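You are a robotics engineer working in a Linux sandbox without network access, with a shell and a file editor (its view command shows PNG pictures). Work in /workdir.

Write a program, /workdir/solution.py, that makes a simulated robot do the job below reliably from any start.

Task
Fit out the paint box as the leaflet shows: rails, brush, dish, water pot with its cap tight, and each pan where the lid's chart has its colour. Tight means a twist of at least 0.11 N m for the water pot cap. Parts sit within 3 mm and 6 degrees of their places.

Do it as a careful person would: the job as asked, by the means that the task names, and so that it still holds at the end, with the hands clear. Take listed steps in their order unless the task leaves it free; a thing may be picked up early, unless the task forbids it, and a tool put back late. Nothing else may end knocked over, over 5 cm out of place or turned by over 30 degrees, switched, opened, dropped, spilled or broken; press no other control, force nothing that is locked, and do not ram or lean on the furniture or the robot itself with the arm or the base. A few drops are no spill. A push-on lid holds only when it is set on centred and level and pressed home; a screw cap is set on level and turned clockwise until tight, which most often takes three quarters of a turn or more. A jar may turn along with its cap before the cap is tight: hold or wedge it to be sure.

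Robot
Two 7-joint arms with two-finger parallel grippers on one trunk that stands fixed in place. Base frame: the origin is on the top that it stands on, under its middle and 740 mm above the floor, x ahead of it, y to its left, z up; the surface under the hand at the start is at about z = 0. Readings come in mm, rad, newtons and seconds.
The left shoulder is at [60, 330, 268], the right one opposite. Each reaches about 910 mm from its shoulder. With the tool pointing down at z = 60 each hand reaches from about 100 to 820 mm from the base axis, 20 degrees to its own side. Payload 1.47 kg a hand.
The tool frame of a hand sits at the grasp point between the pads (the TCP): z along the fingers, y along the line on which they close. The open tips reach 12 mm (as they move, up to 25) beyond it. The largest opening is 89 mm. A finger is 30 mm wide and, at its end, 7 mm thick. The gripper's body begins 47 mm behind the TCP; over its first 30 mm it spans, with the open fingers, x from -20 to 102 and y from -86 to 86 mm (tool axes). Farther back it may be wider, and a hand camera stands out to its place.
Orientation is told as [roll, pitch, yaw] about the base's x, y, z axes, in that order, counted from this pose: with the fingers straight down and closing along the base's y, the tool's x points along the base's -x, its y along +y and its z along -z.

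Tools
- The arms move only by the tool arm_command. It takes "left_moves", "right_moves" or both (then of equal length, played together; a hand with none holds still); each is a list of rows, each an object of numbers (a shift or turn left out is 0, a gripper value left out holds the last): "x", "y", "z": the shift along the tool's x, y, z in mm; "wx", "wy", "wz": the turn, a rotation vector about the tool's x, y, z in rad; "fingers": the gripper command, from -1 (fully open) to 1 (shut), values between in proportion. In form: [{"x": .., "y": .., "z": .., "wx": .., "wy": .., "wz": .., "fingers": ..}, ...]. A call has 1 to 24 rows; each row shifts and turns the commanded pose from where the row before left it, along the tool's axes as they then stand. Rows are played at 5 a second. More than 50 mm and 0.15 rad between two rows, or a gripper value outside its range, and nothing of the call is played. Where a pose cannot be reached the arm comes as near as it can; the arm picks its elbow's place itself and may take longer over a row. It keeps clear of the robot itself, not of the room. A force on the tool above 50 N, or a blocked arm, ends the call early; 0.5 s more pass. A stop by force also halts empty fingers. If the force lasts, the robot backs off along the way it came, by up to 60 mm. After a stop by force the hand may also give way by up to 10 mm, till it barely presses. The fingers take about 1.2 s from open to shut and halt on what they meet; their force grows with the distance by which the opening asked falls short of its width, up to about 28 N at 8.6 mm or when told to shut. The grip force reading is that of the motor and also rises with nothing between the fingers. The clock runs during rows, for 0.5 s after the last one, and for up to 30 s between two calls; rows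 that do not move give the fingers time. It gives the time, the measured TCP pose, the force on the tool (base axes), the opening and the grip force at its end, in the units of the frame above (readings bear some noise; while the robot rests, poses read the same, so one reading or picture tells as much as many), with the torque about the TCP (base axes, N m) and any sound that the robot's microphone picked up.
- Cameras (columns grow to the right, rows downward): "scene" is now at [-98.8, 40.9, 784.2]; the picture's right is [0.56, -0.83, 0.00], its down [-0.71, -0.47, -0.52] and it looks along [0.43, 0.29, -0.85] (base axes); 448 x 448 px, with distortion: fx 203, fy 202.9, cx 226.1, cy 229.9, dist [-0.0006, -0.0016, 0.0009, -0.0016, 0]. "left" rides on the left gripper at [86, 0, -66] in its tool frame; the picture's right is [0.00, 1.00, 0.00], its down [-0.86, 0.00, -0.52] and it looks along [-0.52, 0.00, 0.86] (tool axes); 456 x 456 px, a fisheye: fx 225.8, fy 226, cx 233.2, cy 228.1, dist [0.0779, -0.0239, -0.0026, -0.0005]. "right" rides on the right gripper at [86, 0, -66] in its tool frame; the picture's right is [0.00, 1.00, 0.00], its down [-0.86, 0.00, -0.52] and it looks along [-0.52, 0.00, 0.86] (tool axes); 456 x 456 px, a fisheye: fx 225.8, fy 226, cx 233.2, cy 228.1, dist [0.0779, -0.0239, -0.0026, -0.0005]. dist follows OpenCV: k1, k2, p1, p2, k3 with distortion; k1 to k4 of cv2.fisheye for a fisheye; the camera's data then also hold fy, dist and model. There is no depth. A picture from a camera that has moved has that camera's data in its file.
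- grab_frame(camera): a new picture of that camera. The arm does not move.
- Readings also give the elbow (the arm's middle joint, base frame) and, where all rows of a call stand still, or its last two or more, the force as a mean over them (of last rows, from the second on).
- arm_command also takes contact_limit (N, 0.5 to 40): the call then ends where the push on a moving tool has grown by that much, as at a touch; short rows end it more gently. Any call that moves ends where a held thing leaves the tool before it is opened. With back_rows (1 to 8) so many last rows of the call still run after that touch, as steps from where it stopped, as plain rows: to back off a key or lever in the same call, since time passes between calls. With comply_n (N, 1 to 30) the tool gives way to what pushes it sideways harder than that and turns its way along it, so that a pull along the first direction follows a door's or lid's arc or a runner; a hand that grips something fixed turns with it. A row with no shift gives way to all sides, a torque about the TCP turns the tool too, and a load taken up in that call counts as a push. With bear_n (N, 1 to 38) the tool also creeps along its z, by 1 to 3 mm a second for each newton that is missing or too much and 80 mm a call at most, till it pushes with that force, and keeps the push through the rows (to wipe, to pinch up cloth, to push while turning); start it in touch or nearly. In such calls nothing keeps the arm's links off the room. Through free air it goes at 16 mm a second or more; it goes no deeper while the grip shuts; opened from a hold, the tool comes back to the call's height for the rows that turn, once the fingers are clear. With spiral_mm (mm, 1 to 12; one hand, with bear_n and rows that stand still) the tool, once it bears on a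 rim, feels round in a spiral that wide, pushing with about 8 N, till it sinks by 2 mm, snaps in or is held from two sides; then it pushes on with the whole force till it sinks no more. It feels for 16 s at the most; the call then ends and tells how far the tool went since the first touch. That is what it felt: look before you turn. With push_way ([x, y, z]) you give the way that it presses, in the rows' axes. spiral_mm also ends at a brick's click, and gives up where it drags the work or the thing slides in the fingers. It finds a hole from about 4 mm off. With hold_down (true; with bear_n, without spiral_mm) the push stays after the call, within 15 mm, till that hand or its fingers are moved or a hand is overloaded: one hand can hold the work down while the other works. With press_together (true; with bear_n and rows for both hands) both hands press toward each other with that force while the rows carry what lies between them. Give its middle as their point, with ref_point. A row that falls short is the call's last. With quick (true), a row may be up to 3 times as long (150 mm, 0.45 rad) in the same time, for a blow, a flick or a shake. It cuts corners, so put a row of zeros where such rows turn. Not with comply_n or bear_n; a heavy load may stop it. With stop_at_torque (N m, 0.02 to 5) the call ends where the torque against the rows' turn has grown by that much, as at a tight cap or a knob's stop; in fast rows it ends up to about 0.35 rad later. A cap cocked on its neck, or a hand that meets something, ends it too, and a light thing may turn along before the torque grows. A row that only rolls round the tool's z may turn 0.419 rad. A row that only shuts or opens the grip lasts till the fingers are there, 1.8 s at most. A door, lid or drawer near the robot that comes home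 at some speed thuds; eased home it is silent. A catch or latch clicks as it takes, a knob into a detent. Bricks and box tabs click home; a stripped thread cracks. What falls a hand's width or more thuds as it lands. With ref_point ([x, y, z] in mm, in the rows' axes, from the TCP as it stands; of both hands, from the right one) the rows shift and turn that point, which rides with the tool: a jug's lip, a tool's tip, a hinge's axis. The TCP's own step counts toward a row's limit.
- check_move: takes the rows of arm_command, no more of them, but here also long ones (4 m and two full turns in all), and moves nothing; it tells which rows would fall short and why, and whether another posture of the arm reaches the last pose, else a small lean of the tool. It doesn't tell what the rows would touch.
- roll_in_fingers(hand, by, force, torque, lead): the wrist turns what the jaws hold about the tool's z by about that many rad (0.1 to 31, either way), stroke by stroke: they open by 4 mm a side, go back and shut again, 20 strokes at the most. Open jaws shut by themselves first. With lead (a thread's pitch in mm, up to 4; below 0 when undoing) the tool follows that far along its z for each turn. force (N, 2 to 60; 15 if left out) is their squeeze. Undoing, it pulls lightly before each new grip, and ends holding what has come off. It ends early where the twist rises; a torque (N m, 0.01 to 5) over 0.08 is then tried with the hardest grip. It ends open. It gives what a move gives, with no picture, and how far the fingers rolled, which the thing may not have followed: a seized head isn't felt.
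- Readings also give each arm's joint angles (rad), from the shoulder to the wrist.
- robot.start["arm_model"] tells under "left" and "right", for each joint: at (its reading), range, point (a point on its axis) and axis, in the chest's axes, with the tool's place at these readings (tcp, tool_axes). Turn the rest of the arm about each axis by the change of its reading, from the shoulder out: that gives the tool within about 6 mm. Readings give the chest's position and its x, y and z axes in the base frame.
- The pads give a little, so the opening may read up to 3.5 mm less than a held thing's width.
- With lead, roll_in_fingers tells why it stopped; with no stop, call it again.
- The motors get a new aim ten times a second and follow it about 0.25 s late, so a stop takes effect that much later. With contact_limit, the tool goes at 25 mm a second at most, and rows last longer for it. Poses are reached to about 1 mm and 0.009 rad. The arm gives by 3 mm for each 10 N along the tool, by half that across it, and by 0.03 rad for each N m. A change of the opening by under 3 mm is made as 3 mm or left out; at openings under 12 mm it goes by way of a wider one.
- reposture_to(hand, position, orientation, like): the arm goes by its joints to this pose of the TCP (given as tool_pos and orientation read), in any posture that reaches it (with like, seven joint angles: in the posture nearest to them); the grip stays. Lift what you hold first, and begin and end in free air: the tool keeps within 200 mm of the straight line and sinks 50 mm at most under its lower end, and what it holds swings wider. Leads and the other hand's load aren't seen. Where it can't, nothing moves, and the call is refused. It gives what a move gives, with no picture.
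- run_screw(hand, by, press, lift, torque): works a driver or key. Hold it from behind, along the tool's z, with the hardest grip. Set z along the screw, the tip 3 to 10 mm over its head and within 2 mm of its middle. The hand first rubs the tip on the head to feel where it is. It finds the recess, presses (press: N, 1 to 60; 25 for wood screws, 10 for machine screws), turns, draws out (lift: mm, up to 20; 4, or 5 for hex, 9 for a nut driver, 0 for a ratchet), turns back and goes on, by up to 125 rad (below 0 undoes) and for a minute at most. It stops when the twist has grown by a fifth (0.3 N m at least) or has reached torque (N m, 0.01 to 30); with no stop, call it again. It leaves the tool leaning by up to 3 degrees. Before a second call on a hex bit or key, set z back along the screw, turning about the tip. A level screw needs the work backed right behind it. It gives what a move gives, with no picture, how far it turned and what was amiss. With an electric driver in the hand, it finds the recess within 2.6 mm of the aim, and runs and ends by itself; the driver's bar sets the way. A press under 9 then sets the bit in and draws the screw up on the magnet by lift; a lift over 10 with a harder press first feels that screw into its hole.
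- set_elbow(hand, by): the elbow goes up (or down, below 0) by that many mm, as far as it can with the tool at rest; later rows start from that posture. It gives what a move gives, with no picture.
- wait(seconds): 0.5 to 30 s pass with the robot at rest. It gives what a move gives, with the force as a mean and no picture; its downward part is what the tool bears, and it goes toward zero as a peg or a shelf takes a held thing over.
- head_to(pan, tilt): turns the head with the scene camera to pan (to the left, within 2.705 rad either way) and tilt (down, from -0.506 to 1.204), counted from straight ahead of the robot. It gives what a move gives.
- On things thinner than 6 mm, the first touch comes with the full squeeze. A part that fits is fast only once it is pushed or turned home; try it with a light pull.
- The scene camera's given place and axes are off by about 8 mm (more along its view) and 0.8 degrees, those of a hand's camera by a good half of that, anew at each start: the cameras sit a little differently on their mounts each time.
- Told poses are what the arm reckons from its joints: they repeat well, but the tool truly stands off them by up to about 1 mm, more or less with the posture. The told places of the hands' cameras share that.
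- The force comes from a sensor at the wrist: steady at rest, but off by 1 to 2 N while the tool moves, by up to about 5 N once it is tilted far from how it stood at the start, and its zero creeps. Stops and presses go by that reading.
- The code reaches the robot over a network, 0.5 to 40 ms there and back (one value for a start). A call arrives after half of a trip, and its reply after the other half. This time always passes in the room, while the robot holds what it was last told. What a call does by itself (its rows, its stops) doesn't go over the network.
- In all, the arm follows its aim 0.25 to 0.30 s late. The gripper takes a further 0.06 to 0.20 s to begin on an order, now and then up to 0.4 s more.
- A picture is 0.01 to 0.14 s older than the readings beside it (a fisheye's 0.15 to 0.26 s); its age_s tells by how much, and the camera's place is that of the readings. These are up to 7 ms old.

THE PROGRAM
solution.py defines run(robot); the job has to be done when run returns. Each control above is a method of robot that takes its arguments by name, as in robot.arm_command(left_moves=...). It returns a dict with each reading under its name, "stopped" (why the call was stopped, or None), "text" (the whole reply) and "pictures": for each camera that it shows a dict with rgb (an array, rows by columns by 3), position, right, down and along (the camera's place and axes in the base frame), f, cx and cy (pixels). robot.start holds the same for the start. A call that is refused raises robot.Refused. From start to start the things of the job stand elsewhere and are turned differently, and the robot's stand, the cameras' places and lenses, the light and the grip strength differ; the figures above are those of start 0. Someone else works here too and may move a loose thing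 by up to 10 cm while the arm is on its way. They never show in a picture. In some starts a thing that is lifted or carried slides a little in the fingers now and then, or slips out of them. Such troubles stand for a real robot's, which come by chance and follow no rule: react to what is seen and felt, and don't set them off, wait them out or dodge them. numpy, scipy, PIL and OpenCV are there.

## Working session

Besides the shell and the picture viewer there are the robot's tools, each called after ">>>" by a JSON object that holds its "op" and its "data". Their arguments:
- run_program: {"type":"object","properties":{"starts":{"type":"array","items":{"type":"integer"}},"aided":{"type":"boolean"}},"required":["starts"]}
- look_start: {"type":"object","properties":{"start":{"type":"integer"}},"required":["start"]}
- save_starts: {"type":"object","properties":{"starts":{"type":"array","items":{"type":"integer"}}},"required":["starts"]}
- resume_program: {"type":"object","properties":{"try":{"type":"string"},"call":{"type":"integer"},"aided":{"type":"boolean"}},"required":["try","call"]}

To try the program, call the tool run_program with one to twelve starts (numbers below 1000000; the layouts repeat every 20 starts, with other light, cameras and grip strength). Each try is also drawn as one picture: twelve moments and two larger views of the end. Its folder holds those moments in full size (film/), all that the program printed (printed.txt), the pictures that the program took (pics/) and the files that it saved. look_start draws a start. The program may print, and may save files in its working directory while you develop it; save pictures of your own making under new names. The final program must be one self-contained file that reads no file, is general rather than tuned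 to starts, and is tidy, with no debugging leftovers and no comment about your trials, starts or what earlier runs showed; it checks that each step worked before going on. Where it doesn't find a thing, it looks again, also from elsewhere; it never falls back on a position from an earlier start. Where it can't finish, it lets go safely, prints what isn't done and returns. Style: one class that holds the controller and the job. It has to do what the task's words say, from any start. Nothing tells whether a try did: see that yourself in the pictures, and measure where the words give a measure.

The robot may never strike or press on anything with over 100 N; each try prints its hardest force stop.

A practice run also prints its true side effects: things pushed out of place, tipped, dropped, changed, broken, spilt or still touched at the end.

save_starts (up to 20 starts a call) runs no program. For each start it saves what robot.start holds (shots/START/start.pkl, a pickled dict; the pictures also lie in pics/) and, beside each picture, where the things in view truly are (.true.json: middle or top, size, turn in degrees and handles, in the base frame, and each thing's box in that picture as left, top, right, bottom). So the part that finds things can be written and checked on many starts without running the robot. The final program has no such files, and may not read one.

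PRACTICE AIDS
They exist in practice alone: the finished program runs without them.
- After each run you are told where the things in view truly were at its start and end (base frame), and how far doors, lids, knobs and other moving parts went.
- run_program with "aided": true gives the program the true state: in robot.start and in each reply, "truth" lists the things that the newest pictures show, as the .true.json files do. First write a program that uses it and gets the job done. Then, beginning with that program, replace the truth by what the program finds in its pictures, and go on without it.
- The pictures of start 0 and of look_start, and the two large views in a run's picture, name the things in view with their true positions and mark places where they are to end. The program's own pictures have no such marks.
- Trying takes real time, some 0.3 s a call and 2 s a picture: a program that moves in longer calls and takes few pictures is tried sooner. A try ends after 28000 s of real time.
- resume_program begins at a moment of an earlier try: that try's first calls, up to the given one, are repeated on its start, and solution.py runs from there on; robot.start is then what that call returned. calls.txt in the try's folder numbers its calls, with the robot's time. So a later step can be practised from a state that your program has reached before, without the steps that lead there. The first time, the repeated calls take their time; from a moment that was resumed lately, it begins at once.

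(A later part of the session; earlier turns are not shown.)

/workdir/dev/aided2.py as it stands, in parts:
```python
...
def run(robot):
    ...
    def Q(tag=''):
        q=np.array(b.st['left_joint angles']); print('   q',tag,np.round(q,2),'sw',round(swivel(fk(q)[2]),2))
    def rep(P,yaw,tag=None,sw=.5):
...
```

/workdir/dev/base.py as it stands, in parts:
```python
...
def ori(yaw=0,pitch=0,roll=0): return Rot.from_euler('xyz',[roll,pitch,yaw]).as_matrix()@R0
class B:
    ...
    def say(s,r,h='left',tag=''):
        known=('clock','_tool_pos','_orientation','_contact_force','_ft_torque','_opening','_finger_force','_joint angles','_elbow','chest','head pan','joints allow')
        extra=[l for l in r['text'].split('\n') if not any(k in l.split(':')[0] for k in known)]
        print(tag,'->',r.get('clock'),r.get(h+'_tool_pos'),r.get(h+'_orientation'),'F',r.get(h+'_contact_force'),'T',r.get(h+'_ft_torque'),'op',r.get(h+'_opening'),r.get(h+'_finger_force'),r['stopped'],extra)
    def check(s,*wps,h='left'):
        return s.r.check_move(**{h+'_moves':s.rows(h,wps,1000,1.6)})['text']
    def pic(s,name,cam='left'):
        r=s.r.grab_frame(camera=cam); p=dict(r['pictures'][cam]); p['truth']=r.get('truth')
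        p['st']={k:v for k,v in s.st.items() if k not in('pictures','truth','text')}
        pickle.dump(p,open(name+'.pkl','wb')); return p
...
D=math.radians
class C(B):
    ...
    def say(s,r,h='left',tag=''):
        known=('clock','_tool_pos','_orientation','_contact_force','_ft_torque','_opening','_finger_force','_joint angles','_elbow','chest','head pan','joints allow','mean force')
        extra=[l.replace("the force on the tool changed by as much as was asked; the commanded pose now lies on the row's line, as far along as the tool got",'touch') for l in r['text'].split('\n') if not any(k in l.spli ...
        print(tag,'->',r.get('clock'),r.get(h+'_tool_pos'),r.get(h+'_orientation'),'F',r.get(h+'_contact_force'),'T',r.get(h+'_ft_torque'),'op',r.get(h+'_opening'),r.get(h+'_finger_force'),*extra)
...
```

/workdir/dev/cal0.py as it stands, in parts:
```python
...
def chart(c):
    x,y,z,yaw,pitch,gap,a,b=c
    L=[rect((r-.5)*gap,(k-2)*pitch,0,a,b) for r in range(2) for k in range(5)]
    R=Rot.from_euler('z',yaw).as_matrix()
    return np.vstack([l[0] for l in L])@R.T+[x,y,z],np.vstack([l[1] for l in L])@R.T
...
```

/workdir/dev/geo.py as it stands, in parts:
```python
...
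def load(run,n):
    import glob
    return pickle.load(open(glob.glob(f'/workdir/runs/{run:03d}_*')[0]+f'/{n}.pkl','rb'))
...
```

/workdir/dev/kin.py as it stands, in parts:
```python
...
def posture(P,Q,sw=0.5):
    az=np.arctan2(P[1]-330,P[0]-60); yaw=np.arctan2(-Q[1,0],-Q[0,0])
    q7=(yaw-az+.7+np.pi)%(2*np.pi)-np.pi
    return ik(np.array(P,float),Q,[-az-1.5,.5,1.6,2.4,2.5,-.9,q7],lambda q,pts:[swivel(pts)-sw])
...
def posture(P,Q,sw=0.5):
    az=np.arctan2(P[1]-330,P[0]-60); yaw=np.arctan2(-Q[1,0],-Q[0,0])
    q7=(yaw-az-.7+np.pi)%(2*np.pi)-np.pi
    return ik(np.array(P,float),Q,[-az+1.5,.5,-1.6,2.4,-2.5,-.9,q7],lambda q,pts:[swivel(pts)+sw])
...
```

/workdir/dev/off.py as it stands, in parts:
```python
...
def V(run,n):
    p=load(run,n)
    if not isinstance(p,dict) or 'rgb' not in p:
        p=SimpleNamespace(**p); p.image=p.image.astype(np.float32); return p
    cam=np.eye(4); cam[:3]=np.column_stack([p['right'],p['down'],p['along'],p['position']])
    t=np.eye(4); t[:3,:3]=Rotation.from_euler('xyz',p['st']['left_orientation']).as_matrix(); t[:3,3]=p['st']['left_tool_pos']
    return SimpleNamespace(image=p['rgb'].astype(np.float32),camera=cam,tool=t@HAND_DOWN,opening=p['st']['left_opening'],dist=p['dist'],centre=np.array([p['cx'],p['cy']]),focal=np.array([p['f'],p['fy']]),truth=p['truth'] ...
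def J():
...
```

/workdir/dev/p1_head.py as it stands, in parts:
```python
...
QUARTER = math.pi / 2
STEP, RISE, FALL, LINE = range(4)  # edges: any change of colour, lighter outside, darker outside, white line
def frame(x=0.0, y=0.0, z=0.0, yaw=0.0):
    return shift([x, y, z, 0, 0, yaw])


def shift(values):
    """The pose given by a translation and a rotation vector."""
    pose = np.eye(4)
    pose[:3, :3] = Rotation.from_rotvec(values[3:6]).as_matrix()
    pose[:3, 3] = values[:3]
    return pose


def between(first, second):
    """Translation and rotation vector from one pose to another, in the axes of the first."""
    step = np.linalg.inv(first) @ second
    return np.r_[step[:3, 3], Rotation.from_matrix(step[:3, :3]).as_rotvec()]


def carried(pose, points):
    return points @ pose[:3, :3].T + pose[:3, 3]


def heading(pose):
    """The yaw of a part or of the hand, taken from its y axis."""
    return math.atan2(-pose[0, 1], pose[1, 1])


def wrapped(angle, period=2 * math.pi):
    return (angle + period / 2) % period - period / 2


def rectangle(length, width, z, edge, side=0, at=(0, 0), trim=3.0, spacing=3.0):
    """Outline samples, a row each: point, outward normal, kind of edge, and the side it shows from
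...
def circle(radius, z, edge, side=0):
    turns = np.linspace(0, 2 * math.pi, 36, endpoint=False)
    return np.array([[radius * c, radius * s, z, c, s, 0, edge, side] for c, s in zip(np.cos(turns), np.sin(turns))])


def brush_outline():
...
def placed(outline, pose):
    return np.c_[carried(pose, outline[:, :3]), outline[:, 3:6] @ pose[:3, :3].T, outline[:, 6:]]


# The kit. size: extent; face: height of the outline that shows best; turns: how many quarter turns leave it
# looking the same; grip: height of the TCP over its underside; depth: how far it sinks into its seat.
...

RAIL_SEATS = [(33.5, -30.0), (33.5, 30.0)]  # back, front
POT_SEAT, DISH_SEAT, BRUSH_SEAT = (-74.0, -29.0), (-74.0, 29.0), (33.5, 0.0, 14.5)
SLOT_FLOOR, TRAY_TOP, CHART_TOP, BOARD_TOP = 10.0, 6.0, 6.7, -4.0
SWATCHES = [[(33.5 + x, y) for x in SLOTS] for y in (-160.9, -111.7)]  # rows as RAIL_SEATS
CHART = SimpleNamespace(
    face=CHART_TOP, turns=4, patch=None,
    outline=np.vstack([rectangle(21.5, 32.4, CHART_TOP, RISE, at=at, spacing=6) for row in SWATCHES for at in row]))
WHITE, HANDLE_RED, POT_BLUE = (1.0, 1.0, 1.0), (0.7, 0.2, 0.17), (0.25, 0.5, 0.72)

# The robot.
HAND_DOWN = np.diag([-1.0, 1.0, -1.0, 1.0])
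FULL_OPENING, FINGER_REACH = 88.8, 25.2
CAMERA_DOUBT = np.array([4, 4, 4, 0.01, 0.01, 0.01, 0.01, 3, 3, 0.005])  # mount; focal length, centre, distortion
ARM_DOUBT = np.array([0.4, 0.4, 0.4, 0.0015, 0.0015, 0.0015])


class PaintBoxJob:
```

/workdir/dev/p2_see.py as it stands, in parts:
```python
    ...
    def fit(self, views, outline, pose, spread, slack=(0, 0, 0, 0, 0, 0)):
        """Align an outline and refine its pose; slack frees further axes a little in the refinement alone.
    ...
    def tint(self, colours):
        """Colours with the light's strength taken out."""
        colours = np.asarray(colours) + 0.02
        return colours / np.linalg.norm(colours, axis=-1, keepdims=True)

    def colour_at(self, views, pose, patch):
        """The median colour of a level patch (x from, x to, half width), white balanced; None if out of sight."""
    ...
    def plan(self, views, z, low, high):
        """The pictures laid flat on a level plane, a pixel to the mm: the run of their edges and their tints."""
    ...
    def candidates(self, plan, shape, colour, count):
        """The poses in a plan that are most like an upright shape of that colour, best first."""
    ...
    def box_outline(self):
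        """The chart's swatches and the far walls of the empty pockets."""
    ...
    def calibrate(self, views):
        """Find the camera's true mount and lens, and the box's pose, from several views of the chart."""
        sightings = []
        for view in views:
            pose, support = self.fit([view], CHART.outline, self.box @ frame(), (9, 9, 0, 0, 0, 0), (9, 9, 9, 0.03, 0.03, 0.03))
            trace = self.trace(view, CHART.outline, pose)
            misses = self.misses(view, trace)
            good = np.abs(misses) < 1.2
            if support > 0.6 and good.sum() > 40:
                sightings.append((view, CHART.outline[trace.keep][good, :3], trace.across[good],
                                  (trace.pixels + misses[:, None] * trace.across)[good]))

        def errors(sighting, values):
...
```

View /workdir/pics/v.png

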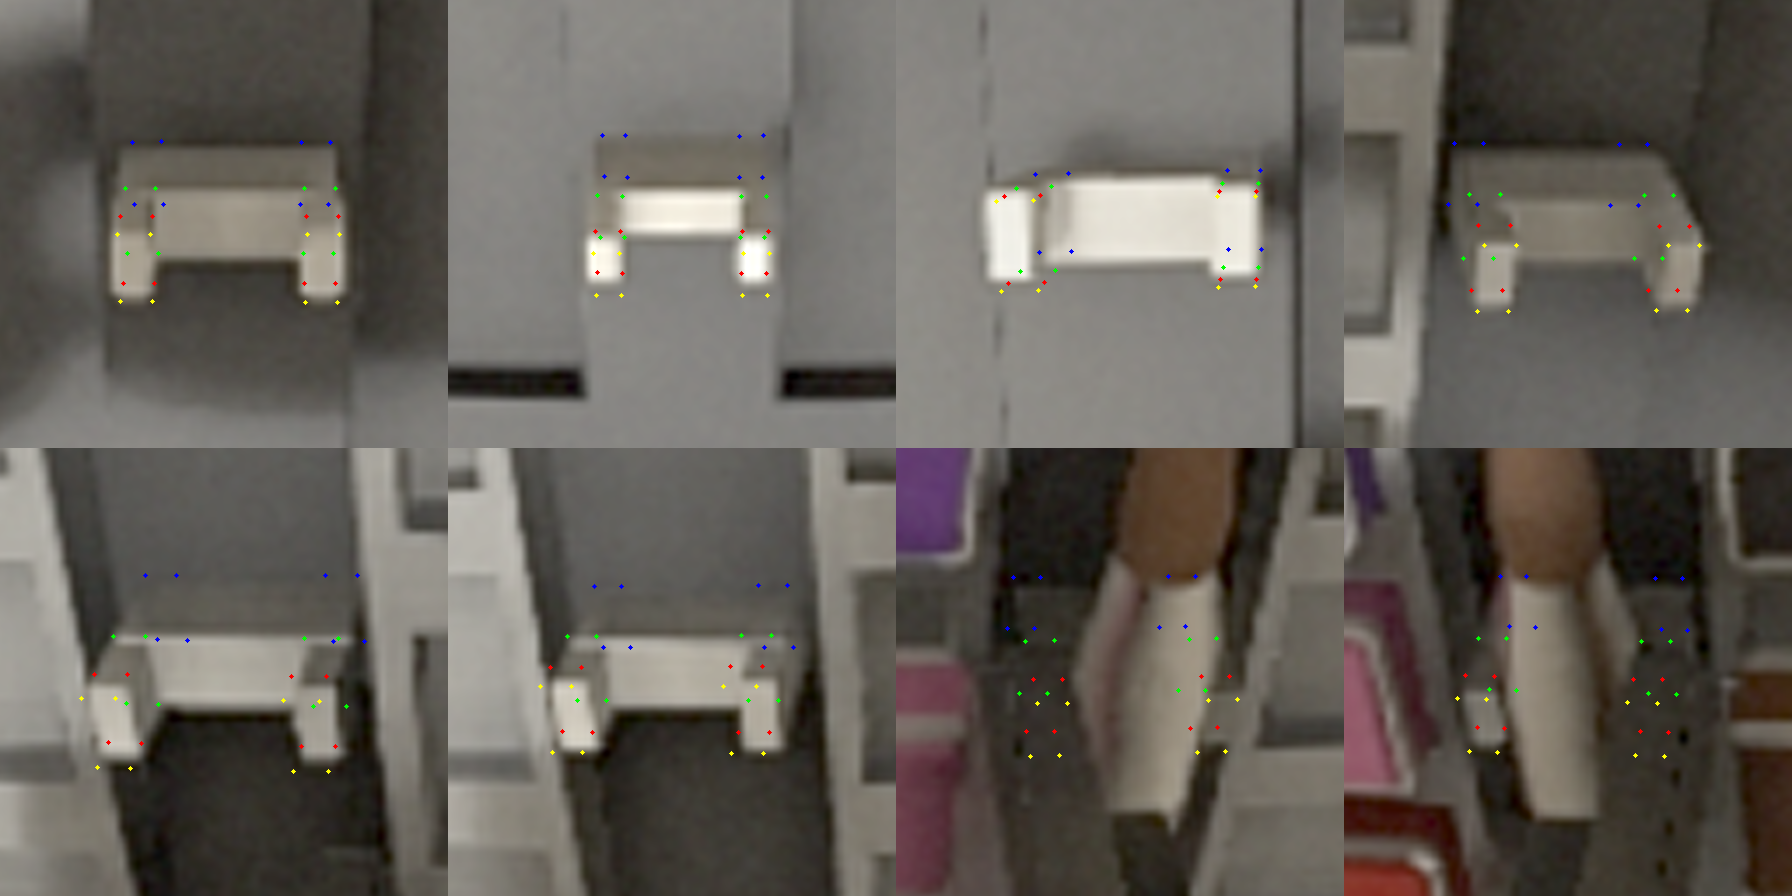

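```bash
cd /workdir/dev; python3 - <<'EOF'
s=open('p1_head.py').read()
a=s.index('# The kit.'); b=s.index('RAIL_SEATS =')
s=s[:a]+'''# The kit. size: extent; face: height of the outline that shows best; turns: quarter turns after which it looks
# the same again (0: round); grip: height of the TCP over its underside; depth: how far it sinks into its seat;
# patch: where its colour shows (x from, x to, half width).
SLOTS = [-54.0, -27.0, 0.0, 27.0, 54.0]
RAIL = SimpleNamespace(
    size=(139, 36, 14), face=14.3, turns=2, grip=33.0, depth=6, patch=(-66, 66, 15),
    outline=np.vstack([rectangle(138.6, 35.9, 14.3, STEP), rectangle(138.4, 35.4, 0, STEP, 1)]
                      + [rectangle(20, 31, 14.3, STEP, at=(x, 0)) for x in SLOTS]))
BRUSH = SimpleNamespace(
    size=(130, 11, 11), face=5.5, turns=4, grip=26.5, depth=6, patch=(-17, 60, 3.5), outline=brush_outline())
PAN = SimpleNamespace(
    size=(19, 30, 12), face=11.5, turns=2, grip=32.3, depth=4, patch=(-6.5, 6.5, 12),
    outline=np.vstack([rectangle(18.5, 29.4, 11.5, LINE, spacing=2), rectangle(17.6, 28.6, 2.4, STEP, 1, trim=4)]))
DISH = SimpleNamespace(
    size=(50, 40, 15), face=15, turns=2, grip=31.5, depth=6, patch=(-22, 22, 17),
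    outline=np.vstack([rectangle(49.4, 39.4, 15, STEP, trim=7), rectangle(44.8, 34.8, 15, STEP, trim=7),
                       rectangle(46.7, 36.7, 0.9, STEP, 1, trim=7)]))
POT = SimpleNamespace(
    size=(40, 40, 29), face=19, turns=1, grip=34.0, depth=6, patch=(-18, 18, 18),
    outline=np.vstack([rectangle(39.8, 39.8, 19, STEP, trim=5), rectangle(39.3, 39.3, 1.7, STEP, 1, trim=5),
                       circle(10.5, 29, RISE)]))
CAP = SimpleNamespace(
    size=(30, 30, 10), face=10, turns=0, grip=28.0, depth=3, patch=(-10, 10, 10),
    outline=np.vstack([circle(14.7, 10, STEP), circle(14.7, 0.7, STEP, 1)]))

'''+s[b:]
s=s.replace('''WHITE, HANDLE_RED, POT_BLUE = (1.0, 1.0, 1.0), (0.7, 0.2, 0.17), (0.25, 0.5, 0.72)
''','''BOX_EXTENT = np.array([[-111.0, -208.0], [111.0, 68.0]])  # with the open lid
WHITE, GREY, HANDLE_RED, POT_BLUE = (0.95, 0.95, 0.95), (0.75, 0.75, 0.77), (0.65, 0.2, 0.17), (0.3, 0.5, 0.7)
CAP_LOOSE, CAP_TIGHT, THREAD_LEAD, CAP_TWIST = 26.0, 21.0, 3.0, 0.2
''')
s=s.replace('''ARM_DOUBT = np.array([0.4, 0.4, 0.4, 0.0015, 0.0015, 0.0015])
''','''ARM_DOUBT = np.array([0.4, 0.4, 0.4, 0.0015, 0.0015, 0.0015])
# Only with its wrist folded over does the arm reach close to its own foot. These postures lead there.
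FOLDING = [[0.9, -0.1, -1.1, 1.9, -0.1, 1.25, 1.5], [2.3, 0.6, -2.6, 2.3, 0.3, 1.3, 1.0],
           [2.3, 0.85, -2.6, 2.75, -1.2, 0.2, 0.8]]
FOLDED_HIGH, FOLDED_LOW = [1.54, 0.6, -2.28, 2.28, -2.68, -1.3, 0.78], [1.45, 0.52, -1.87, 2.58, -2.47, -0.86, 0.71]
SHOULDER = np.array([60.0, 330.0])
SWING_RADIUS = 215.0  # the hand passes the arm's foot no nearer than this
TRAVEL = 72.0  # height of the TCP over the box's frame at which hand and load clear the kit
''')
open('p1_head.py','w').write(s)
s=open('p2_see.py').read()
s=s.replace("self.box @ frame(), (9","self.box, (9")
open('p3_see.py','w').write(s)
import os; os.remove('p2_see.py')
EOF
cat > p2_move.py <<'EOF'
    """The arm's controller, its eyes and the steps of the job."""

    def __init__(self, robot):
        self.robot = robot
        self.reading = robot.start
        self.camera_fix = np.zeros(10)
        self.white = np.full(3, 210.0)
        self.ground = None
        self.box = None
        self.parts = []

    # ---------------------------------------------------------------- moving

    def pose_of(self, arm):
        """The TCP's frame with z up and the camera on its -x side."""
        pose = frame(*self.reading[arm + '_tool_pos'])
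        pose[:3, :3] = Rotation.from_euler('xyz', self.reading[arm + '_orientation']).as_matrix()
        return pose

    @property
    def hand(self):
        return self.pose_of('left')

    @property
    def opening(self):
        return self.reading['left_opening']

    @staticmethod
    def rows(start, poses, pace, turn_pace=0.14):
        rows = []
        for goal in poses:
            way, turn = goal[:3, 3] - start[:3, 3], between(start, goal)[3:]
            count = max(1, math.ceil(np.linalg.norm(way) / pace), math.ceil(np.linalg.norm(turn) / turn_pace))
            for _ in range(count):
                after = frame(*way / count) @ start @ shift(np.r_[0, 0, 0, turn / count])
                step = between(start @ HAND_DOWN, after @ HAND_DOWN)
                rows.append(dict(zip(('x', 'y', 'z', 'wx', 'wy', 'wz'), step.tolist())))
                start = after
        return rows

    def play(self, rows, arm='left', **options):
        """Play rows; False if something stopped them."""
        for first in range(0, len(rows), 24):
            self.reading = self.robot.arm_command(**{arm + '_moves': rows[first:first + 24]}, **options)
            if self.reading['stopped']:
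                return False
        return True

    def move(self, *poses, pace=45.0, opening=None, rest=0, **options):
        rows = self.rows(self.hand, poses, pace) + [{}] * rest
        if opening is not None:
            rows[0] = dict(rows[0], fingers=1 - 2 * min(opening / FULL_OPENING, 1))
        return self.play(rows, **options)

    def set_fingers(self, opening):
        self.move(opening=opening, rest=1)

    def bear(self, force):
        self.move(rest=2, bear_n=force)

    def level(self, pose, height=TRAVEL):
        """The upright pose over a pose, at a height over the box's frame."""
        return frame(*pose[:2, 3], self.box[2, 3] + height, heading(pose))

    def lift(self):
        """Go straight up to where the hand can travel."""
        rise = self.box[2, 3] + TRAVEL - self.hand[2, 3]
        if rise > 3:
            self.move(frame(z=min(rise, 8)) @ self.hand, self.level(self.hand), pace=15, rest=1)

    @staticmethod
    def wound(pose):
        """The hand's yaw, counted so that it stays within the range of the wrist."""
        middle = math.atan2(*(pose[:2, 3] - SHOULDER)[::-1]) + 0.9
        return middle + wrapped(heading(pose) - middle)

    def route(self, start, goal):
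        """Poses on the way to a goal, bowed out round the arm's own foot."""
        ends = np.array([start[:3, 3], goal[:3, 3]]) - [*SHOULDER, 0]
        radii = np.linalg.norm(ends[:, :2], axis=1)
        yaw, turn = self.wound(start), self.wound(goal) - self.wound(start)
        distance = np.linalg.norm(ends[1] - ends[0])
        length = 0.7 * np.linalg.norm((ends[1] - ends[0])[:2]) + 100 * abs(turn)
        poses = []
        for share in np.linspace(0, 1, 1 + math.ceil(max(distance / 34, abs(turn) / 0.135)))[1:-1]:
            spot = ends[0] + share * (ends[1] - ends[0])
            least = min(SWING_RADIUS, radii[0] + share * length, radii[1] + (1 - share) * length)
            spot[:2] *= max(1, least / np.linalg.norm(spot[:2]))
            poses.append(frame(*spot + [*SHOULDER, 0], yaw + share * turn))
        return poses + [goal]

    def travel(self, goal, opening=None):
        """Go to a pose over the kit and come to rest there; False if the hand did not get there."""
        self.move(*self.route(self.hand, goal), opening=opening, rest=2)
        error = between(self.hand, goal)
        return np.linalg.norm(error[:3]) < 5 and np.linalg.norm(error[3:]) < 0.05

    def reaches(self, goal):
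        """Whether the arm can get down to a pose from where it is, with some room to spare."""
        over = self.level(goal)
        inward = (SHOULDER - goal[:2, 3]) / np.linalg.norm(SHOULDER - goal[:2, 3])
        poses = self.route(self.hand, over)[::4] + [over, goal, frame(*6 * inward) @ goal]
        return 'every row is in reach' in self.robot.check_move(left_moves=self.rows(self.hand, poses, 500, 1.5))['text']

    def take_posture(self, pose, joints):
        angles = Rotation.from_matrix(pose[:3, :3]).as_euler('xyz')
        self.reading = self.robot.reposture_to(hand='left', position=pose[:3, 3].tolist(),
                                               orientation=angles.tolist(), like=list(joints))

    def hand_at(self, joints):
        """Where the left hand stands at these joint angles."""
        model, pose = self.robot.start['arm_model']['left'], frame(*self.robot.start['chest position'])
        for axis, point, zero, angle in zip(model['axis'], np.array(model['point']), model['at'], joints):
            pose = pose @ shift(np.r_[point, np.multiply(axis, angle - zero)]) @ frame(*-point)
        tool = frame(*model['tcp'])
        tool[:3, :3] = np.transpose(model['tool_axes'])
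        return pose @ tool @ HAND_DOWN

    def get_ready(self):
        """Take the right arm out of the way and fold the left wrist over, high above the table."""
        self.play(self.rows(self.pose_of('right'), [frame(400, -250, 320)], 45), arm='right')
        self.travel(frame(330, 450, 330, -0.52), FULL_OPENING)
        for joints in FOLDING:
            self.take_posture(self.hand_at(joints), joints)
        self.take_posture(frame(290, 400, 260, 1.75), FOLDED_HIGH)

    def centre_arm(self):
        """Come back in front of the shoulder and undo the drift of the elbow."""
        middle = frame(*SHOULDER + [240, 0], self.box[2, 3] + 97, QUARTER)
        self.lift()
        self.move(*self.route(self.hand, middle))
        if np.abs(np.subtract(self.reading['left_joint angles'], FOLDED_LOW)).max() > 0.15:
            try:
                self.take_posture(middle, FOLDED_LOW)
            except self.robot.Refused:
                self.move(frame(z=120) @ middle)
                self.take_posture(frame(z=120) @ middle, FOLDED_HIGH)

    def look(self):
        picture = self.robot.grab_frame(camera='left')['pictures']['left']
        camera = frame(*picture['position'])
        camera[:3, :3] = np.column_stack([picture['right'], picture['down'], picture['along']])
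        return SimpleNamespace(
            image=np.asarray(picture['rgb'], np.float32), camera=camera, tool=self.hand @ HAND_DOWN,
            opening=self.opening, dist=picture['dist'], centre=np.array([picture['cx'], picture['cy']]),
            focal=np.array([picture['f'], picture['fy']]))

    def look_from(self, *stands):
        """Pictures from hand poses given in the box's frame."""
        views = []
        for stand in stands:
            self.travel(self.box @ frame(*stand), FULL_OPENING)
            views.append(self.look())
        return views

EOF
cat > p4_job.py <<'EOF'
    # ---------------------------------------------------------------- finding

    def find_box(self):
        """Find the box by the chart in its lid, looking round from high up."""
        floor = 13.0 if self.box is None else self.box[2, 3]
        for bearing in (0.3, -0.4, 0.9, -0.9):
            spot = SHOULDER + 240 * np.array([math.cos(bearing), math.sin(bearing)])
            self.travel(frame(*spot, 260, bearing + 1.45), FULL_OPENING)
            views = [self.look()]
            score, pose = self.candidates(self.plan(views, floor + CHART_TOP, spot - 300, spot + 300), CHART, None, 1)[0]
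            if score > 0.5:
                turned = pose @ frame(*2 * np.mean(SWATCHES, (0, 1)), 0, math.pi)
                trays = [self.colour_at(views, box @ frame(z=TRAY_TOP), (-100, -45, 60)) for box in (pose, turned)]
                self.box = (pose, turned)[np.argmin([np.inf if tray is None else tray.sum() for tray in trays])]
                return views
        raise Unfinished('the paint box was not found')

    def see_box(self, view):
        """The box's pose as this picture shows it, or None if it is not seen where it stood."""
        pose, _ = self.fit([view], self.box_outline(), self.box, (4, 4, 0, 0, 0, 0), (4, 4, 0.7, 0, 0, 0.01))
        _, support = self.fit([view], CHART.outline, pose, (0, 0, 0, 0, 0, 0))
        if support < 0.6:
            return None
        self.box = self.box @ frame(*between(self.box, pose)[[0, 1, 2, 5]] * [0.5, 0.5, 0, 0.5])
        return pose

    def study_box(self):
        """Calibrate the camera on the chart, feel how high the tray stands, and list the parts with their seats."""
        views = self.find_box()
        views += self.look_from((0, -100, 140, 0.7), (33, -115, TRAVEL, QUARTER), (50, -136, TRAVEL, 0),
                                (33, -150, TRAVEL, -QUARTER), (*RAIL_SEATS[0], TRAVEL, 0))
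        self.calibrate(views)
        self.calibrate(views)
        touch = self.box @ frame(*RAIL_SEATS[0], FINGER_REACH)
        self.move(frame(z=-15) @ touch, pace=4, opening=12, contact_limit=3)
        self.bear(3)
        self.note('floor', self.hand[2, 3] - FINGER_REACH)
        self.box[2, 3] = self.hand[2, 3] - FINGER_REACH
        self.centre_arm()
        survey = self.look_from(*SURVEY)
        if min(self.calibrate(views + survey) for _ in range(2)) < 4:
            raise Unfinished('the chart could not be measured')
        self.list_parts(views)
        return survey

    def list_parts(self, views):
        """The parts in the leaflet's order; each pan gets the colour that the chart shows for its slot."""
        def shades(x, y, z, patch):
            return [self.colour_at([view], self.box @ frame(x, y, z), patch) for view in views]

        def median(colours):
            return np.median([colour for colour in colours if colour is not None], axis=0)

        def add(name, shape, colour, seat, ways):
            self.parts.append(SimpleNamespace(name=name, shape=shape, colour=np.array(colour), seat=frame(*seat),
                                              ways=ways, pose=None, seated=False))

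        self.white = self.white * median(shades(-45, -136, CHART_TOP, (-6, 6, 50)))
        self.ground = median(shades(-140, -70, BOARD_TOP, (-8, 8, 120)) + shades(140, -70, BOARD_TOP, (-8, 8, 120)))
        rows = list(zip(('back', 'front'), RAIL_SEATS, SWATCHES))
        for row, seat, _ in rows:
            add(f'{row} rail', RAIL, GREY, seat, [0, 2])
        add('brush', BRUSH, HANDLE_RED, BRUSH_SEAT, [0, 2])
        for row, seat, swatches in rows:
            for number, (x, y) in enumerate(swatches, 1):
                pairs = zip(shades(x, y, CHART_TOP, PAN.patch), shades(x - 13.5, y, CHART_TOP, (-0.8, 0.8, 12)))
                colour = median([ink / paper for ink, paper in pairs if ink is not None and paper is not None])
                add(f'pan {number} of the {row} rail', PAN, colour, (x, seat[1], SLOT_FLOOR), [0, 1] if number == 1 else [0, 2])
        add('dish', DISH, WHITE, DISH_SEAT, [1, 0, 3, 2])
        add('water pot', POT, POT_BLUE, POT_SEAT, [1, 0, 3, 2])
        add('cap', CAP, WHITE, (*POT_SEAT, CAP_LOOSE), [1, 0])

    def over_box(self, pose, margin=0.0):
        spot = between(self.box, pose)[:2]
        return bool(np.all((spot > BOX_EXTENT[0] - margin) & (spot < BOX_EXTENT[1] + margin)))

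    def colour_gaps(self, views, pose, shape, colours):
        """How unlike each of these colours a shape at this pose looks, and how unlike the board its surroundings."""
        seen = self.colour_at(views, pose @ frame(z=shape.face), shape.patch)
        length, width = np.add(shape.size[:2], 50) / 2
        around = self.colour_at(views, pose, (-length, length, width))
        if seen is None or around is None:
            return np.full(len(colours), np.inf), np.inf
        gaps = np.linalg.norm(self.tint(colours) - self.tint(seen), axis=1) / 0.15
        strange = np.linalg.norm(self.tint(around) - self.tint(self.ground)) / 0.09
        if strange < 1:  # on the board, which then tells how strong the light is
            lightness = np.linalg.norm(seen) * self.ground.sum() / around.sum()
            gaps = np.hypot(gaps, np.log((lightness + 0.2) / (np.linalg.norm(colours, axis=1) + 0.2)) / 0.6)
        return gaps, strange

    def rate(self, view, part, pose, spread=3.0):
        """Fit a part near a pose: its pose there, and how surely it is that part (0 to 1)."""
        shape = part.shape
        turn = 1.5 * spread / max(shape.size) if shape.turns else 0
        pose, support = self.fit([view], shape.outline, pose, (spread, spread, 0, 0, 0, turn))
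        rivals = [other.colour for other in self.parts if other.shape is shape and not other.seated]
        gaps, strange = self.colour_gaps([view], pose, shape, np.array([part.colour] + rivals))
        if not np.isfinite(strange):
            return pose, None
        doubt = (gaps[0] / 2) ** 2 + (gaps[0] ** 2 - gaps.min() ** 2) + (0 if self.over_box(pose, 20) else (strange / 1.5) ** 4)
        return pose, support * math.exp(-doubt)

    def taken(self, part, pose):
        """Whether a spot is that of another part or of a swatch of the chart."""
        for other in self.parts:
            if other is not part and other.pose is not None:
                if np.all(np.abs(between(other.pose, pose)[:2]) < np.divide(other.shape.size[:2], 2)):
                    return True
        return self.over_box(pose)

    def search(self, views, parts, low, high):
        """Look for parts between two corners and note the poses of those that show."""
        plans = {}
        for part in parts:
            best = 0.45
            for rest in (0, 8.2) if part.shape is BRUSH else (0,):
                z = self.box[2, 3] + BOARD_TOP + rest + part.shape.face
                if z not in plans:
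                    plans[z] = self.plan(views, z, low, high)
                for score, pose in self.candidates(plans[z], part.shape, part.colour, 8):
                    if score > 0.15 and not self.taken(part, pose):
                        ratings = [self.rate(view, part, pose) for view in views if self.faces(view, pose)]
                        ratings = [rating for rating in ratings if rating[1] is not None]
                        sureness = np.mean([rating[1] for rating in ratings]) if ratings else 0
                        self.note('   cand', part.name, score, pose, [r[1] for r in ratings]) if sureness > .3 else None
                        if sureness > best:
                            best, part.pose = sureness, max(ratings, key=lambda rating: rating[1])[0]

    @staticmethod
    def faces(view, pose):
        sight = view.camera[:3, 3] - pose[:3, 3]
        return sight[2] > np.linalg.norm(sight[:2])

    def survey(self, parts, views=None):
        views = views or self.look_from(*SURVEY)
        corners = carried(self.box, np.array([[x, y, 0] for x in (-430, 430) for y in (-250, 110)]))[:, :2]
        self.search(views, parts, corners.min(0), corners.max(0))

    # ---------------------------------------------------------------- handling

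    @staticmethod
    def grip_pose(shape, way):
        """The hand's pose in the frame of a part that it holds, so many quarter turns round."""
        return frame(5.0 if shape is BRUSH else 0.0, 0, shape.grip, way * QUARTER)

    @staticmethod
    def width(shape, way):
        return shape.size[1 - way % 2]

    def choose_grip(self, part):
        """The way round to hold a part so that the arm reaches both the part and its seat."""
        shape, seat = part.shape, self.box @ part.seat
        if shape.turns:
            alike = [part.pose @ frame(yaw=turn * QUARTER) for turn in range(0, 4, shape.turns)]
        else:
            alike = [frame(*part.pose[:3, 3], heading(seat) + turn * QUARTER) for turn in range(4)]
        alike.sort(key=lambda pose: abs(wrapped(heading(pose) - heading(seat))))
        for way in part.ways:
            grip = self.grip_pose(shape, way)
            if self.reaches(seat @ grip):
                for pose in alike:
                    if self.reaches(pose @ grip):
                        part.pose = pose
                        return way
        raise Unfinished(f'the {part.name} or its place is out of reach')

    def approach(self, part):
        """Hover over a part and see that it lies still there. Returns the way to grip it, or None."""
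        self.centre_arm()
        if part.pose is None:
            self.survey([part])
            self.centre_arm()
            if part.pose is None:
                return None
        way = self.choose_grip(part)
        for _ in range(5):
            expected = part.pose
            self.travel(self.level(expected @ self.grip_pose(part.shape, way)), self.width(part.shape, way) + 14)
            view = self.look()
            part.pose, sureness = self.rate(view, part, expected, 4)
            self.note('hover', part.pose, sureness)
            if (sureness or 0) < 0.5:
                part.pose = None
                self.search([view], [part], expected[:2, 3] - 150, expected[:2, 3] + 150)
                if part.pose is None:
                    return None
            elif np.linalg.norm(between(expected, part.pose)[:2]) < 3:
                return way
        return None

    def holds(self, part, way):
        return abs(self.opening - self.width(part.shape, way)) < 3.5

    def pick(self, part, way):
        """Take a part from under the hand. Returns its pose in the hand's frame, or None."""
        goal = part.pose @ self.grip_pose(part.shape, way)
        if self.move(frame(z=22) @ goal, pace=15) and self.move(goal, pace=5, contact_limit=5):
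            self.set_fingers(0)
            held = np.linalg.inv(self.hand) @ part.pose
            if self.holds(part, way):
                self.lift()
                return frame(held[0, 3], 0, held[2, 3], -way * QUARTER)  # the fingers centre and square it
            self.set_fingers(max(self.opening, self.width(part.shape, way)) + 8)
        self.lift()
        return None

    def see_held(self, view, part, held):
        """Where a part sits in the fingers: it may have slid along them or tipped between them."""
        turn = frame(yaw=heading(held))
        outline, expected = placed(part.shape.outline, turn), self.hand @ frame(*held[:3, 3])
        pose, support = self.fit([view], outline, expected, (3, 0, 0, 0, 0, 0), (3, 1, 0.3, 0, 0.003, 0.01))
        slid, slid_support = self.fit([view], outline, expected, (10, 0, 5, 0, 0.25, 0), (0, 1, 0, 0, 0, 0.01))
        self.note('held', between(expected, pose), support, between(expected, slid), slid_support)
        return np.linalg.inv(self.hand) @ (slid if slid_support > support + 0.2 else pose) @ turn

    def feel_in(self, goal, depth):
        """Lower the hand to a goal; where the load lands on the edge of its seat, circle lightly till it sinks."""
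        self.move(frame(z=depth + 8) @ goal, pace=12, rest=1)
        self.move(frame(z=depth + 5) @ goal, frame(z=-1.5) @ goal, pace=2.5, contact_limit=3)
        self.bear(4)
        radii = np.sqrt(np.arange(1, 145) * 0.12)
        circling = [frame(r * math.cos(r * 8.5), r * math.sin(r * 8.5)) @ goal @ frame(yaw=0.008 * math.sin(index))
                    for index, r in enumerate(radii)]
        blocked = 0
        for first in range(0, len(circling), 12):
            if self.hand[2, 3] < goal[2, 3] + depth / 2 or blocked == 3 or self.opening < 5:
                break
            if self.move(*circling[first:first + 12], pace=1.0, bear_n=4, contact_limit=5):
                blocked = 0
            else:
                blocked += 1
                self.bear(4)
        self.bear(7)
        self.note('felt', between(goal, self.hand))
        return self.hand[2, 3] < goal[2, 3] + depth / 2

    def put(self, part, way, held):
        """Carry a part to its seat and set it in. True if it was felt to sink home."""
        self.travel(self.level(self.box @ part.seat @ np.linalg.inv(held)))
        part.pose = None
        view = self.look()
        if not self.holds(part, way):
            self.note('LOST')
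            return False
        box = self.see_box(view)
        self.note('box', box)
        if box is None:
            raise Unfinished('the box is no longer where it stood')
        held = self.see_held(view, part, held)
        sunk = self.feel_in(box @ part.seat @ np.linalg.inv(held), part.shape.depth) and self.holds(part, way)
        part.pose = frame(*(self.hand @ held)[:3, 3], heading(self.hand @ held))
        if part.shape is CAP and sunk:
            sunk = self.screw_cap()
        else:
            self.set_fingers(self.width(part.shape, way) + 3.5)
        self.lift()
        return sunk

    def screw_cap(self):
        """Turn the cap, which is held on the neck, until it is tight. Ends with the fingers open."""
        self.play([{'wz': 0.13}] * 22, bear_n=5, stop_at_torque=0.15)
        for _ in range(3):
            self.reading = self.robot.roll_in_fingers(hand='left', by=9, force=15, torque=CAP_TWIST, lead=THREAD_LEAD)
            if 'rose to the torque' in self.reading['text']:
                return True
        return False

    def sits(self, part):
        """Whether a picture shows the part in its seat."""
        view = self.look()
        box = self.see_box(view)
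        seat = (self.box if box is None else box) @ part.seat @ frame(z=CAP_TIGHT - CAP_LOOSE if part.shape is CAP else 0)
        pose, sureness = self.rate(view, part, seat, 4)
        error = between(seat, pose)
        self.note('sits', error, sureness, box)
        return (sureness or 0) > 0.4 and np.linalg.norm(error[:2]) < 2.3 and abs(error[5]) < 0.07

    def install(self, part):
        self.note('=====', part.name, part.pose, part.colour)
        for _ in range(4):
            way = self.approach(part)
            held = None if way is None else self.pick(part, way)
            if held is not None and self.put(part, way, held) and self.sits(part):
                part.seated = True
                return

    def run(self):
        try:
            self.get_ready()
            survey = self.study_box()
            self.survey(self.parts, survey)
            self.note('fix', self.camera_fix * [1, 1, 1, 1e3, 1e3, 1e3, 100, 1, 1, 100], self.box, self.white, self.ground)
            for part in self.parts:
                self.install(part)
            self.centre_arm()
        except (Unfinished, self.robot.Refused) as reason:
            print('Stopped:', reason)
        print('not done', [part.name for part in self.parts if not part.seated])


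Unfinished = RuntimeError
SURVEY = [(-190, -72, 185, 0), (-250, -97, 205, -QUARTER), (250, -97, 205, -QUARTER), (290, -72, 185, 0)]


def run(robot):
    PaintBoxJob(robot).run()
EOF
cat > wrap.py <<'EOF'


# ---- development wrapper
import pickle, time
_T0 = time.time()


def _fmt(a):
    if isinstance(a, np.ndarray) and a.shape == (4, 4):
        return '<%.1f %.1f %.1f %.1f%s>' % (*a[:3, 3], math.degrees(heading(a)), '' if a[2, 2] > .9998 else ' tilt %.0f' % math.degrees(math.acos(max(-1, a[2, 2]))))
    if isinstance(a, np.ndarray) and a.shape == (6,):
        return '(%.1f %.1f %.1f | %.1f %.1f %.1f)' % (*a[:3], *np.degrees(a[3:]))
    if isinstance(a, (list, tuple, np.ndarray)):
        return '[' + ' '.join(map(_fmt, a)) + ']'
    return '%.2f' % a if isinstance(a, (float, np.floating)) else str(a)


class Spy:
    def __init__(self, robot, log):
        self.r, self.log, self.start, self.Refused, self.n, self.truth = robot, log, robot.start, robot.Refused, 0, None

    def __getattr__(self, name):
        def call(**k):
            self.n += 1
            try:
                r = getattr(self.r, name)(**k)
            except self.Refused as e:
                print(f'  #{self.n} {name} REFUSED {e}', file=self.log)
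                raise
            o = ' '.join(f'{a}={len(b) if "moves" in a else _fmt(b)}' for a, b in k.items() if a not in ('hand', 'like', 'orientation', 'position'))
            if 'left_tool_pos' in r:
                s = ' '.join(t + _fmt(r['left_' + a]) for t, a in (('', 'tool_pos'), ('', 'orientation'), ('F', 'contact_force'), ('T', 'ft_torque'), ('op', 'opening'), ('q', 'joint angles')))
                known = ('clock', '_tool_pos', '_orientation', '_contact_force', '_ft_torque', '_opening', '_finger_force', '_joint angles', '_elbow', 'chest', 'head pan', 'joints allow', 'mean force')
                s += ' ' + ' '.join(l for l in r['text'].split('\n') if not any(w in l.split(':')[0] for w in known)).replace("the force on the tool changed by as much as was asked; the commanded pose now lies on the row's line, as far along as the tool got", 'touch')
                print(f'  #{self.n} {r["clock"]} {name.replace("arm_command", "")} {o} {s}', file=self.log)
            elif name == 'check_move':
                print(f'  #{self.n} check {r["text"][:200]!r}', file=self.log)
            elif name == 'grab_frame':
                self.truth = r.get('truth')
            return r
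        return call


class Dev(PaintBoxJob):
    def __init__(self, robot):
        self.log = open('log.txt', 'w', buffering=1)
        super().__init__(Spy(robot, self.log))

    def note(self, *a):
        print(*map(_fmt, a), file=self.log)

    def state(self):
        shapes = {id(globals()[n]): n for n in ('RAIL', 'BRUSH', 'PAN', 'DISH', 'POT', 'CAP')}
        s = {k: v for k, v in vars(self).items() if k not in ('robot', 'log', 'reading', 'parts')}
        s['parts'] = [dict(vars(p), shape=shapes[id(p.shape)]) for p in self.parts]
        return s

    def restore(self, s):
        vars(self).update(s)
        self.parts = [SimpleNamespace(**dict(p, shape=globals()[p['shape']])) for p in s['parts']]

    def look(self):
        v = super().look()
        pickle.dump(dict(vars(v), image=v.image.astype(np.uint8), truth=self.robot.truth, state=self.state()), open(f'v{self.robot.n}.pkl', 'wb'))
        self.note(f'  #{self.robot.n} look, real {time.time() - _T0:.0f}')
        return v


def run(robot):
    Dev(robot).run()
EOF
cat > mk.sh <<'EOF'
#!/bin/bash
cd /workdir/dev; cat p[0-9]_*.py wrap.py $@ > ../solution.py; python3 -m py_compile ../solution.py
EOF
chmod +x mk.sh; ./mk.sh; python3 -c "
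import pickle;s=pickle.load(open('/workdir/shots/3/start.pkl','rb'));print([k for k in s])
from kin import *; from base import *
print(posture([300,330,110],ori(D(90)),.5))"
```

```text
['stopped', 'text', 'clock', 'left_tool_pos', 'left_orientation', 'left_contact_force', 'left_ft_torque', 'left_opening', 'left_finger_force', 'left_joint angles', 'left_elbow', 'right_tool_pos', 'right_orientation', 'right_contact_force', 'right_ft_torque', 'right_opening', 'right_finger_force', 'right_joint angles', 'right_elbow', 'chest position', 'chest axes', 'pictures', 'arm_model']
(array([ 1.57587417,  0.50231934, -1.87380426,  2.55381394, -2.49249267,
       -0.86359378,  0.77532398]), np.float64(3.342393029015511e-13))
```

>>> {"op": "run_program", "data": {"starts": [21,22], "aided": true}}

```text
start 21: the program ran to its end; ended at 638 s after 480 calls; force stops 0; side effects: water pot is still touched; picture: runs/015_start21/film.png
truly, at the start (base frame, mm): pan rail middle [328.0, 630.0, 16.0], turned -90.0 degrees; pan rail middle [328.0, 150.0, 16.0], turned -90.0 degrees; yellow paint pan middle [255.0, 590.0, 15.0], turned -90.0 degrees; orange paint pan middle [190.0, 100.0, 15.0], turned -90.0 degrees; red paint pan middle [190.0, 620.0, 15.0], turned -90.0 degrees; pink paint pan middle [255.0, 130.0, 15.0], turned -90.0 degrees; purple paint pan middle [190.0, 220.0, 15.0], turned -90.0 degrees; blue paint pan middle [255.0, 650.0, 15.0], turned -90.0 degrees; teal paint pan middle [190.0, 160.0, 15.0], turned -90.0 degrees; green paint pan middle [190.0, 560.0, 15.0], turned -90.0 degrees; brown paint pan middle [255.0, 190.0, 15.0], turned -90.0 degrees; black paint pan middle [190.0, 680.0, 15.0], turned -90.0 degrees; red travel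 brush middle [400.0, 630.0, 23.0], turned -90.0 degrees; square mixing dish middle [405.0, 75.0, 17.0], turned -90.0 degrees; square water pot middle [405.0, 200.0, 24.0], turned -90.0 degrees; water pot cap middle [405.0, 140.0, 14.0], turned -90.0 degrees
truly, at the end (base frame, mm): pan rail middle [258.0, 416.0, 20.0], turned -90.0 degrees; pan rail middle [198.0, 416.0, 20.0], turned -90.0 degrees; yellow paint pan middle [258.0, 471.0, 29.0], turned -90.0 degrees; orange paint pan middle [258.0, 444.0, 29.0], turned -90.0 degrees; red paint pan middle [258.0, 417.0, 29.0], turned -90.0 degrees; pink paint pan middle [259.0, 390.0, 29.0], turned -90.0 degrees; purple paint pan middle [259.0, 363.0, 29.0], turned -90.0 degrees; blue paint pan middle [198.0, 470.0, 29.0], turned -90.0 degrees; teal paint pan middle [198.0, 443.0, 29.0], turned -90.0 degrees; green paint pan middle [198.0, 416.0, 29.0], turned -90.0 degrees; brown paint pan middle [198.0, 389.0, 29.0], turned -90.0 degrees; black paint pan middle [198.0, 362.0, 29.0], turned -90.0 degrees; red travel brush middle [229.0, 417.0, 33.0], turned -90.0 degrees; square mixing dish middle [200.0, 307.0, 21.0], turned -89.0 degrees; square water pot middle [257.0, 317.0, 65.0], turned 0.0 degrees; water pot cap middle [407.0, 133.0, 14.0], turned -90.0 degrees
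Stopped: the box is no longer where it stood
not done ['pan 1 of the back rail', 'pan 2 of the back rail', 'pan 2 of the front rail', 'pan 3 of the front rail', 'dish', 'water pot', 'cap']

start 22: the program ran to its end; ended at 680 s after 488 calls; force stops 0; side effects: none; picture: runs/015_start22/film.png
truly, at the start (base frame, mm): pan rail middle [328.0, 630.0, 16.0], turned -90.0 degrees; pan rail middle [328.0, 150.0, 16.0], turned -90.0 degrees; yellow paint pan middle [255.0, 590.0, 15.0], turned -90.0 degrees; orange paint pan middle [190.0, 100.0, 15.0], turned -90.0 degrees; red paint pan middle [190.0, 620.0, 15.0], turned -90.0 degrees; pink paint pan middle [255.0, 130.0, 15.0], turned -90.0 degrees; purple paint pan middle [190.0, 220.0, 15.0], turned -90.0 degrees; blue paint pan middle [255.0, 650.0, 15.0], turned -90.0 degrees; teal paint pan middle [190.0, 160.0, 15.0], turned -90.0 degrees; green paint pan middle [190.0, 560.0, 15.0], turned -90.0 degrees; brown paint pan middle [255.0, 190.0, 15.0], turned -90.0 degrees; black paint pan middle [190.0, 680.0, 15.0], turned -90.0 degrees; red travel brush middle [400.0, 630.0, 23.0], turned -90.0 degrees; square mixing dish middle [405.0, 75.0, 17.0], turned -90.0 degrees; square water pot middle [405.0, 200.0, 24.0], turned -90.0 degrees; water pot cap middle [405.0, 140.0, 14.0], turned -90.0 degrees
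truly, at the end (base frame, mm): pan rail middle [259.0, 425.0, 20.0], turned -90.0 degrees; pan rail middle [199.0, 425.0, 20.0], turned -90.0 degrees; yellow paint pan middle [259.0, 481.0, 31.0], turned -90.0 degrees; orange paint pan middle [259.0, 452.0, 29.0], turned -90.0 degrees; red paint pan middle [259.0, 425.0, 29.0], turned -90.0 degrees; pink paint pan middle [259.0, 400.0, 31.0], turned -90.0 degrees; purple paint pan middle [259.0, 371.0, 29.0], turned -90.0 degrees; blue paint pan middle [200.0, 479.0, 29.0], turned -90.0 degrees; teal paint pan middle [199.0, 452.0, 31.0], turned -90.0 degrees; green paint pan middle [199.0, 425.0, 29.0], turned -90.0 degrees; brown paint pan middle [199.0, 398.0, 29.0], turned -90.0 degrees; black paint pan middle [199.0, 371.0, 29.0], turned -90.0 degrees; red travel brush middle [229.0, 424.0, 33.0], turned -90.0 degrees; square mixing dish middle [199.0, 316.0, 21.0], turned -90.0 degrees; square water pot middle [257.0, 316.0, 28.0], turned -90.0 degrees; water pot cap middle [257.0, 316.0, 39.0], turned 90.0 degrees
not done ['pan 2 of the back rail', 'pan 5 of the back rail', 'pan 2 of the front rail', 'pan 4 of the front rail']
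```

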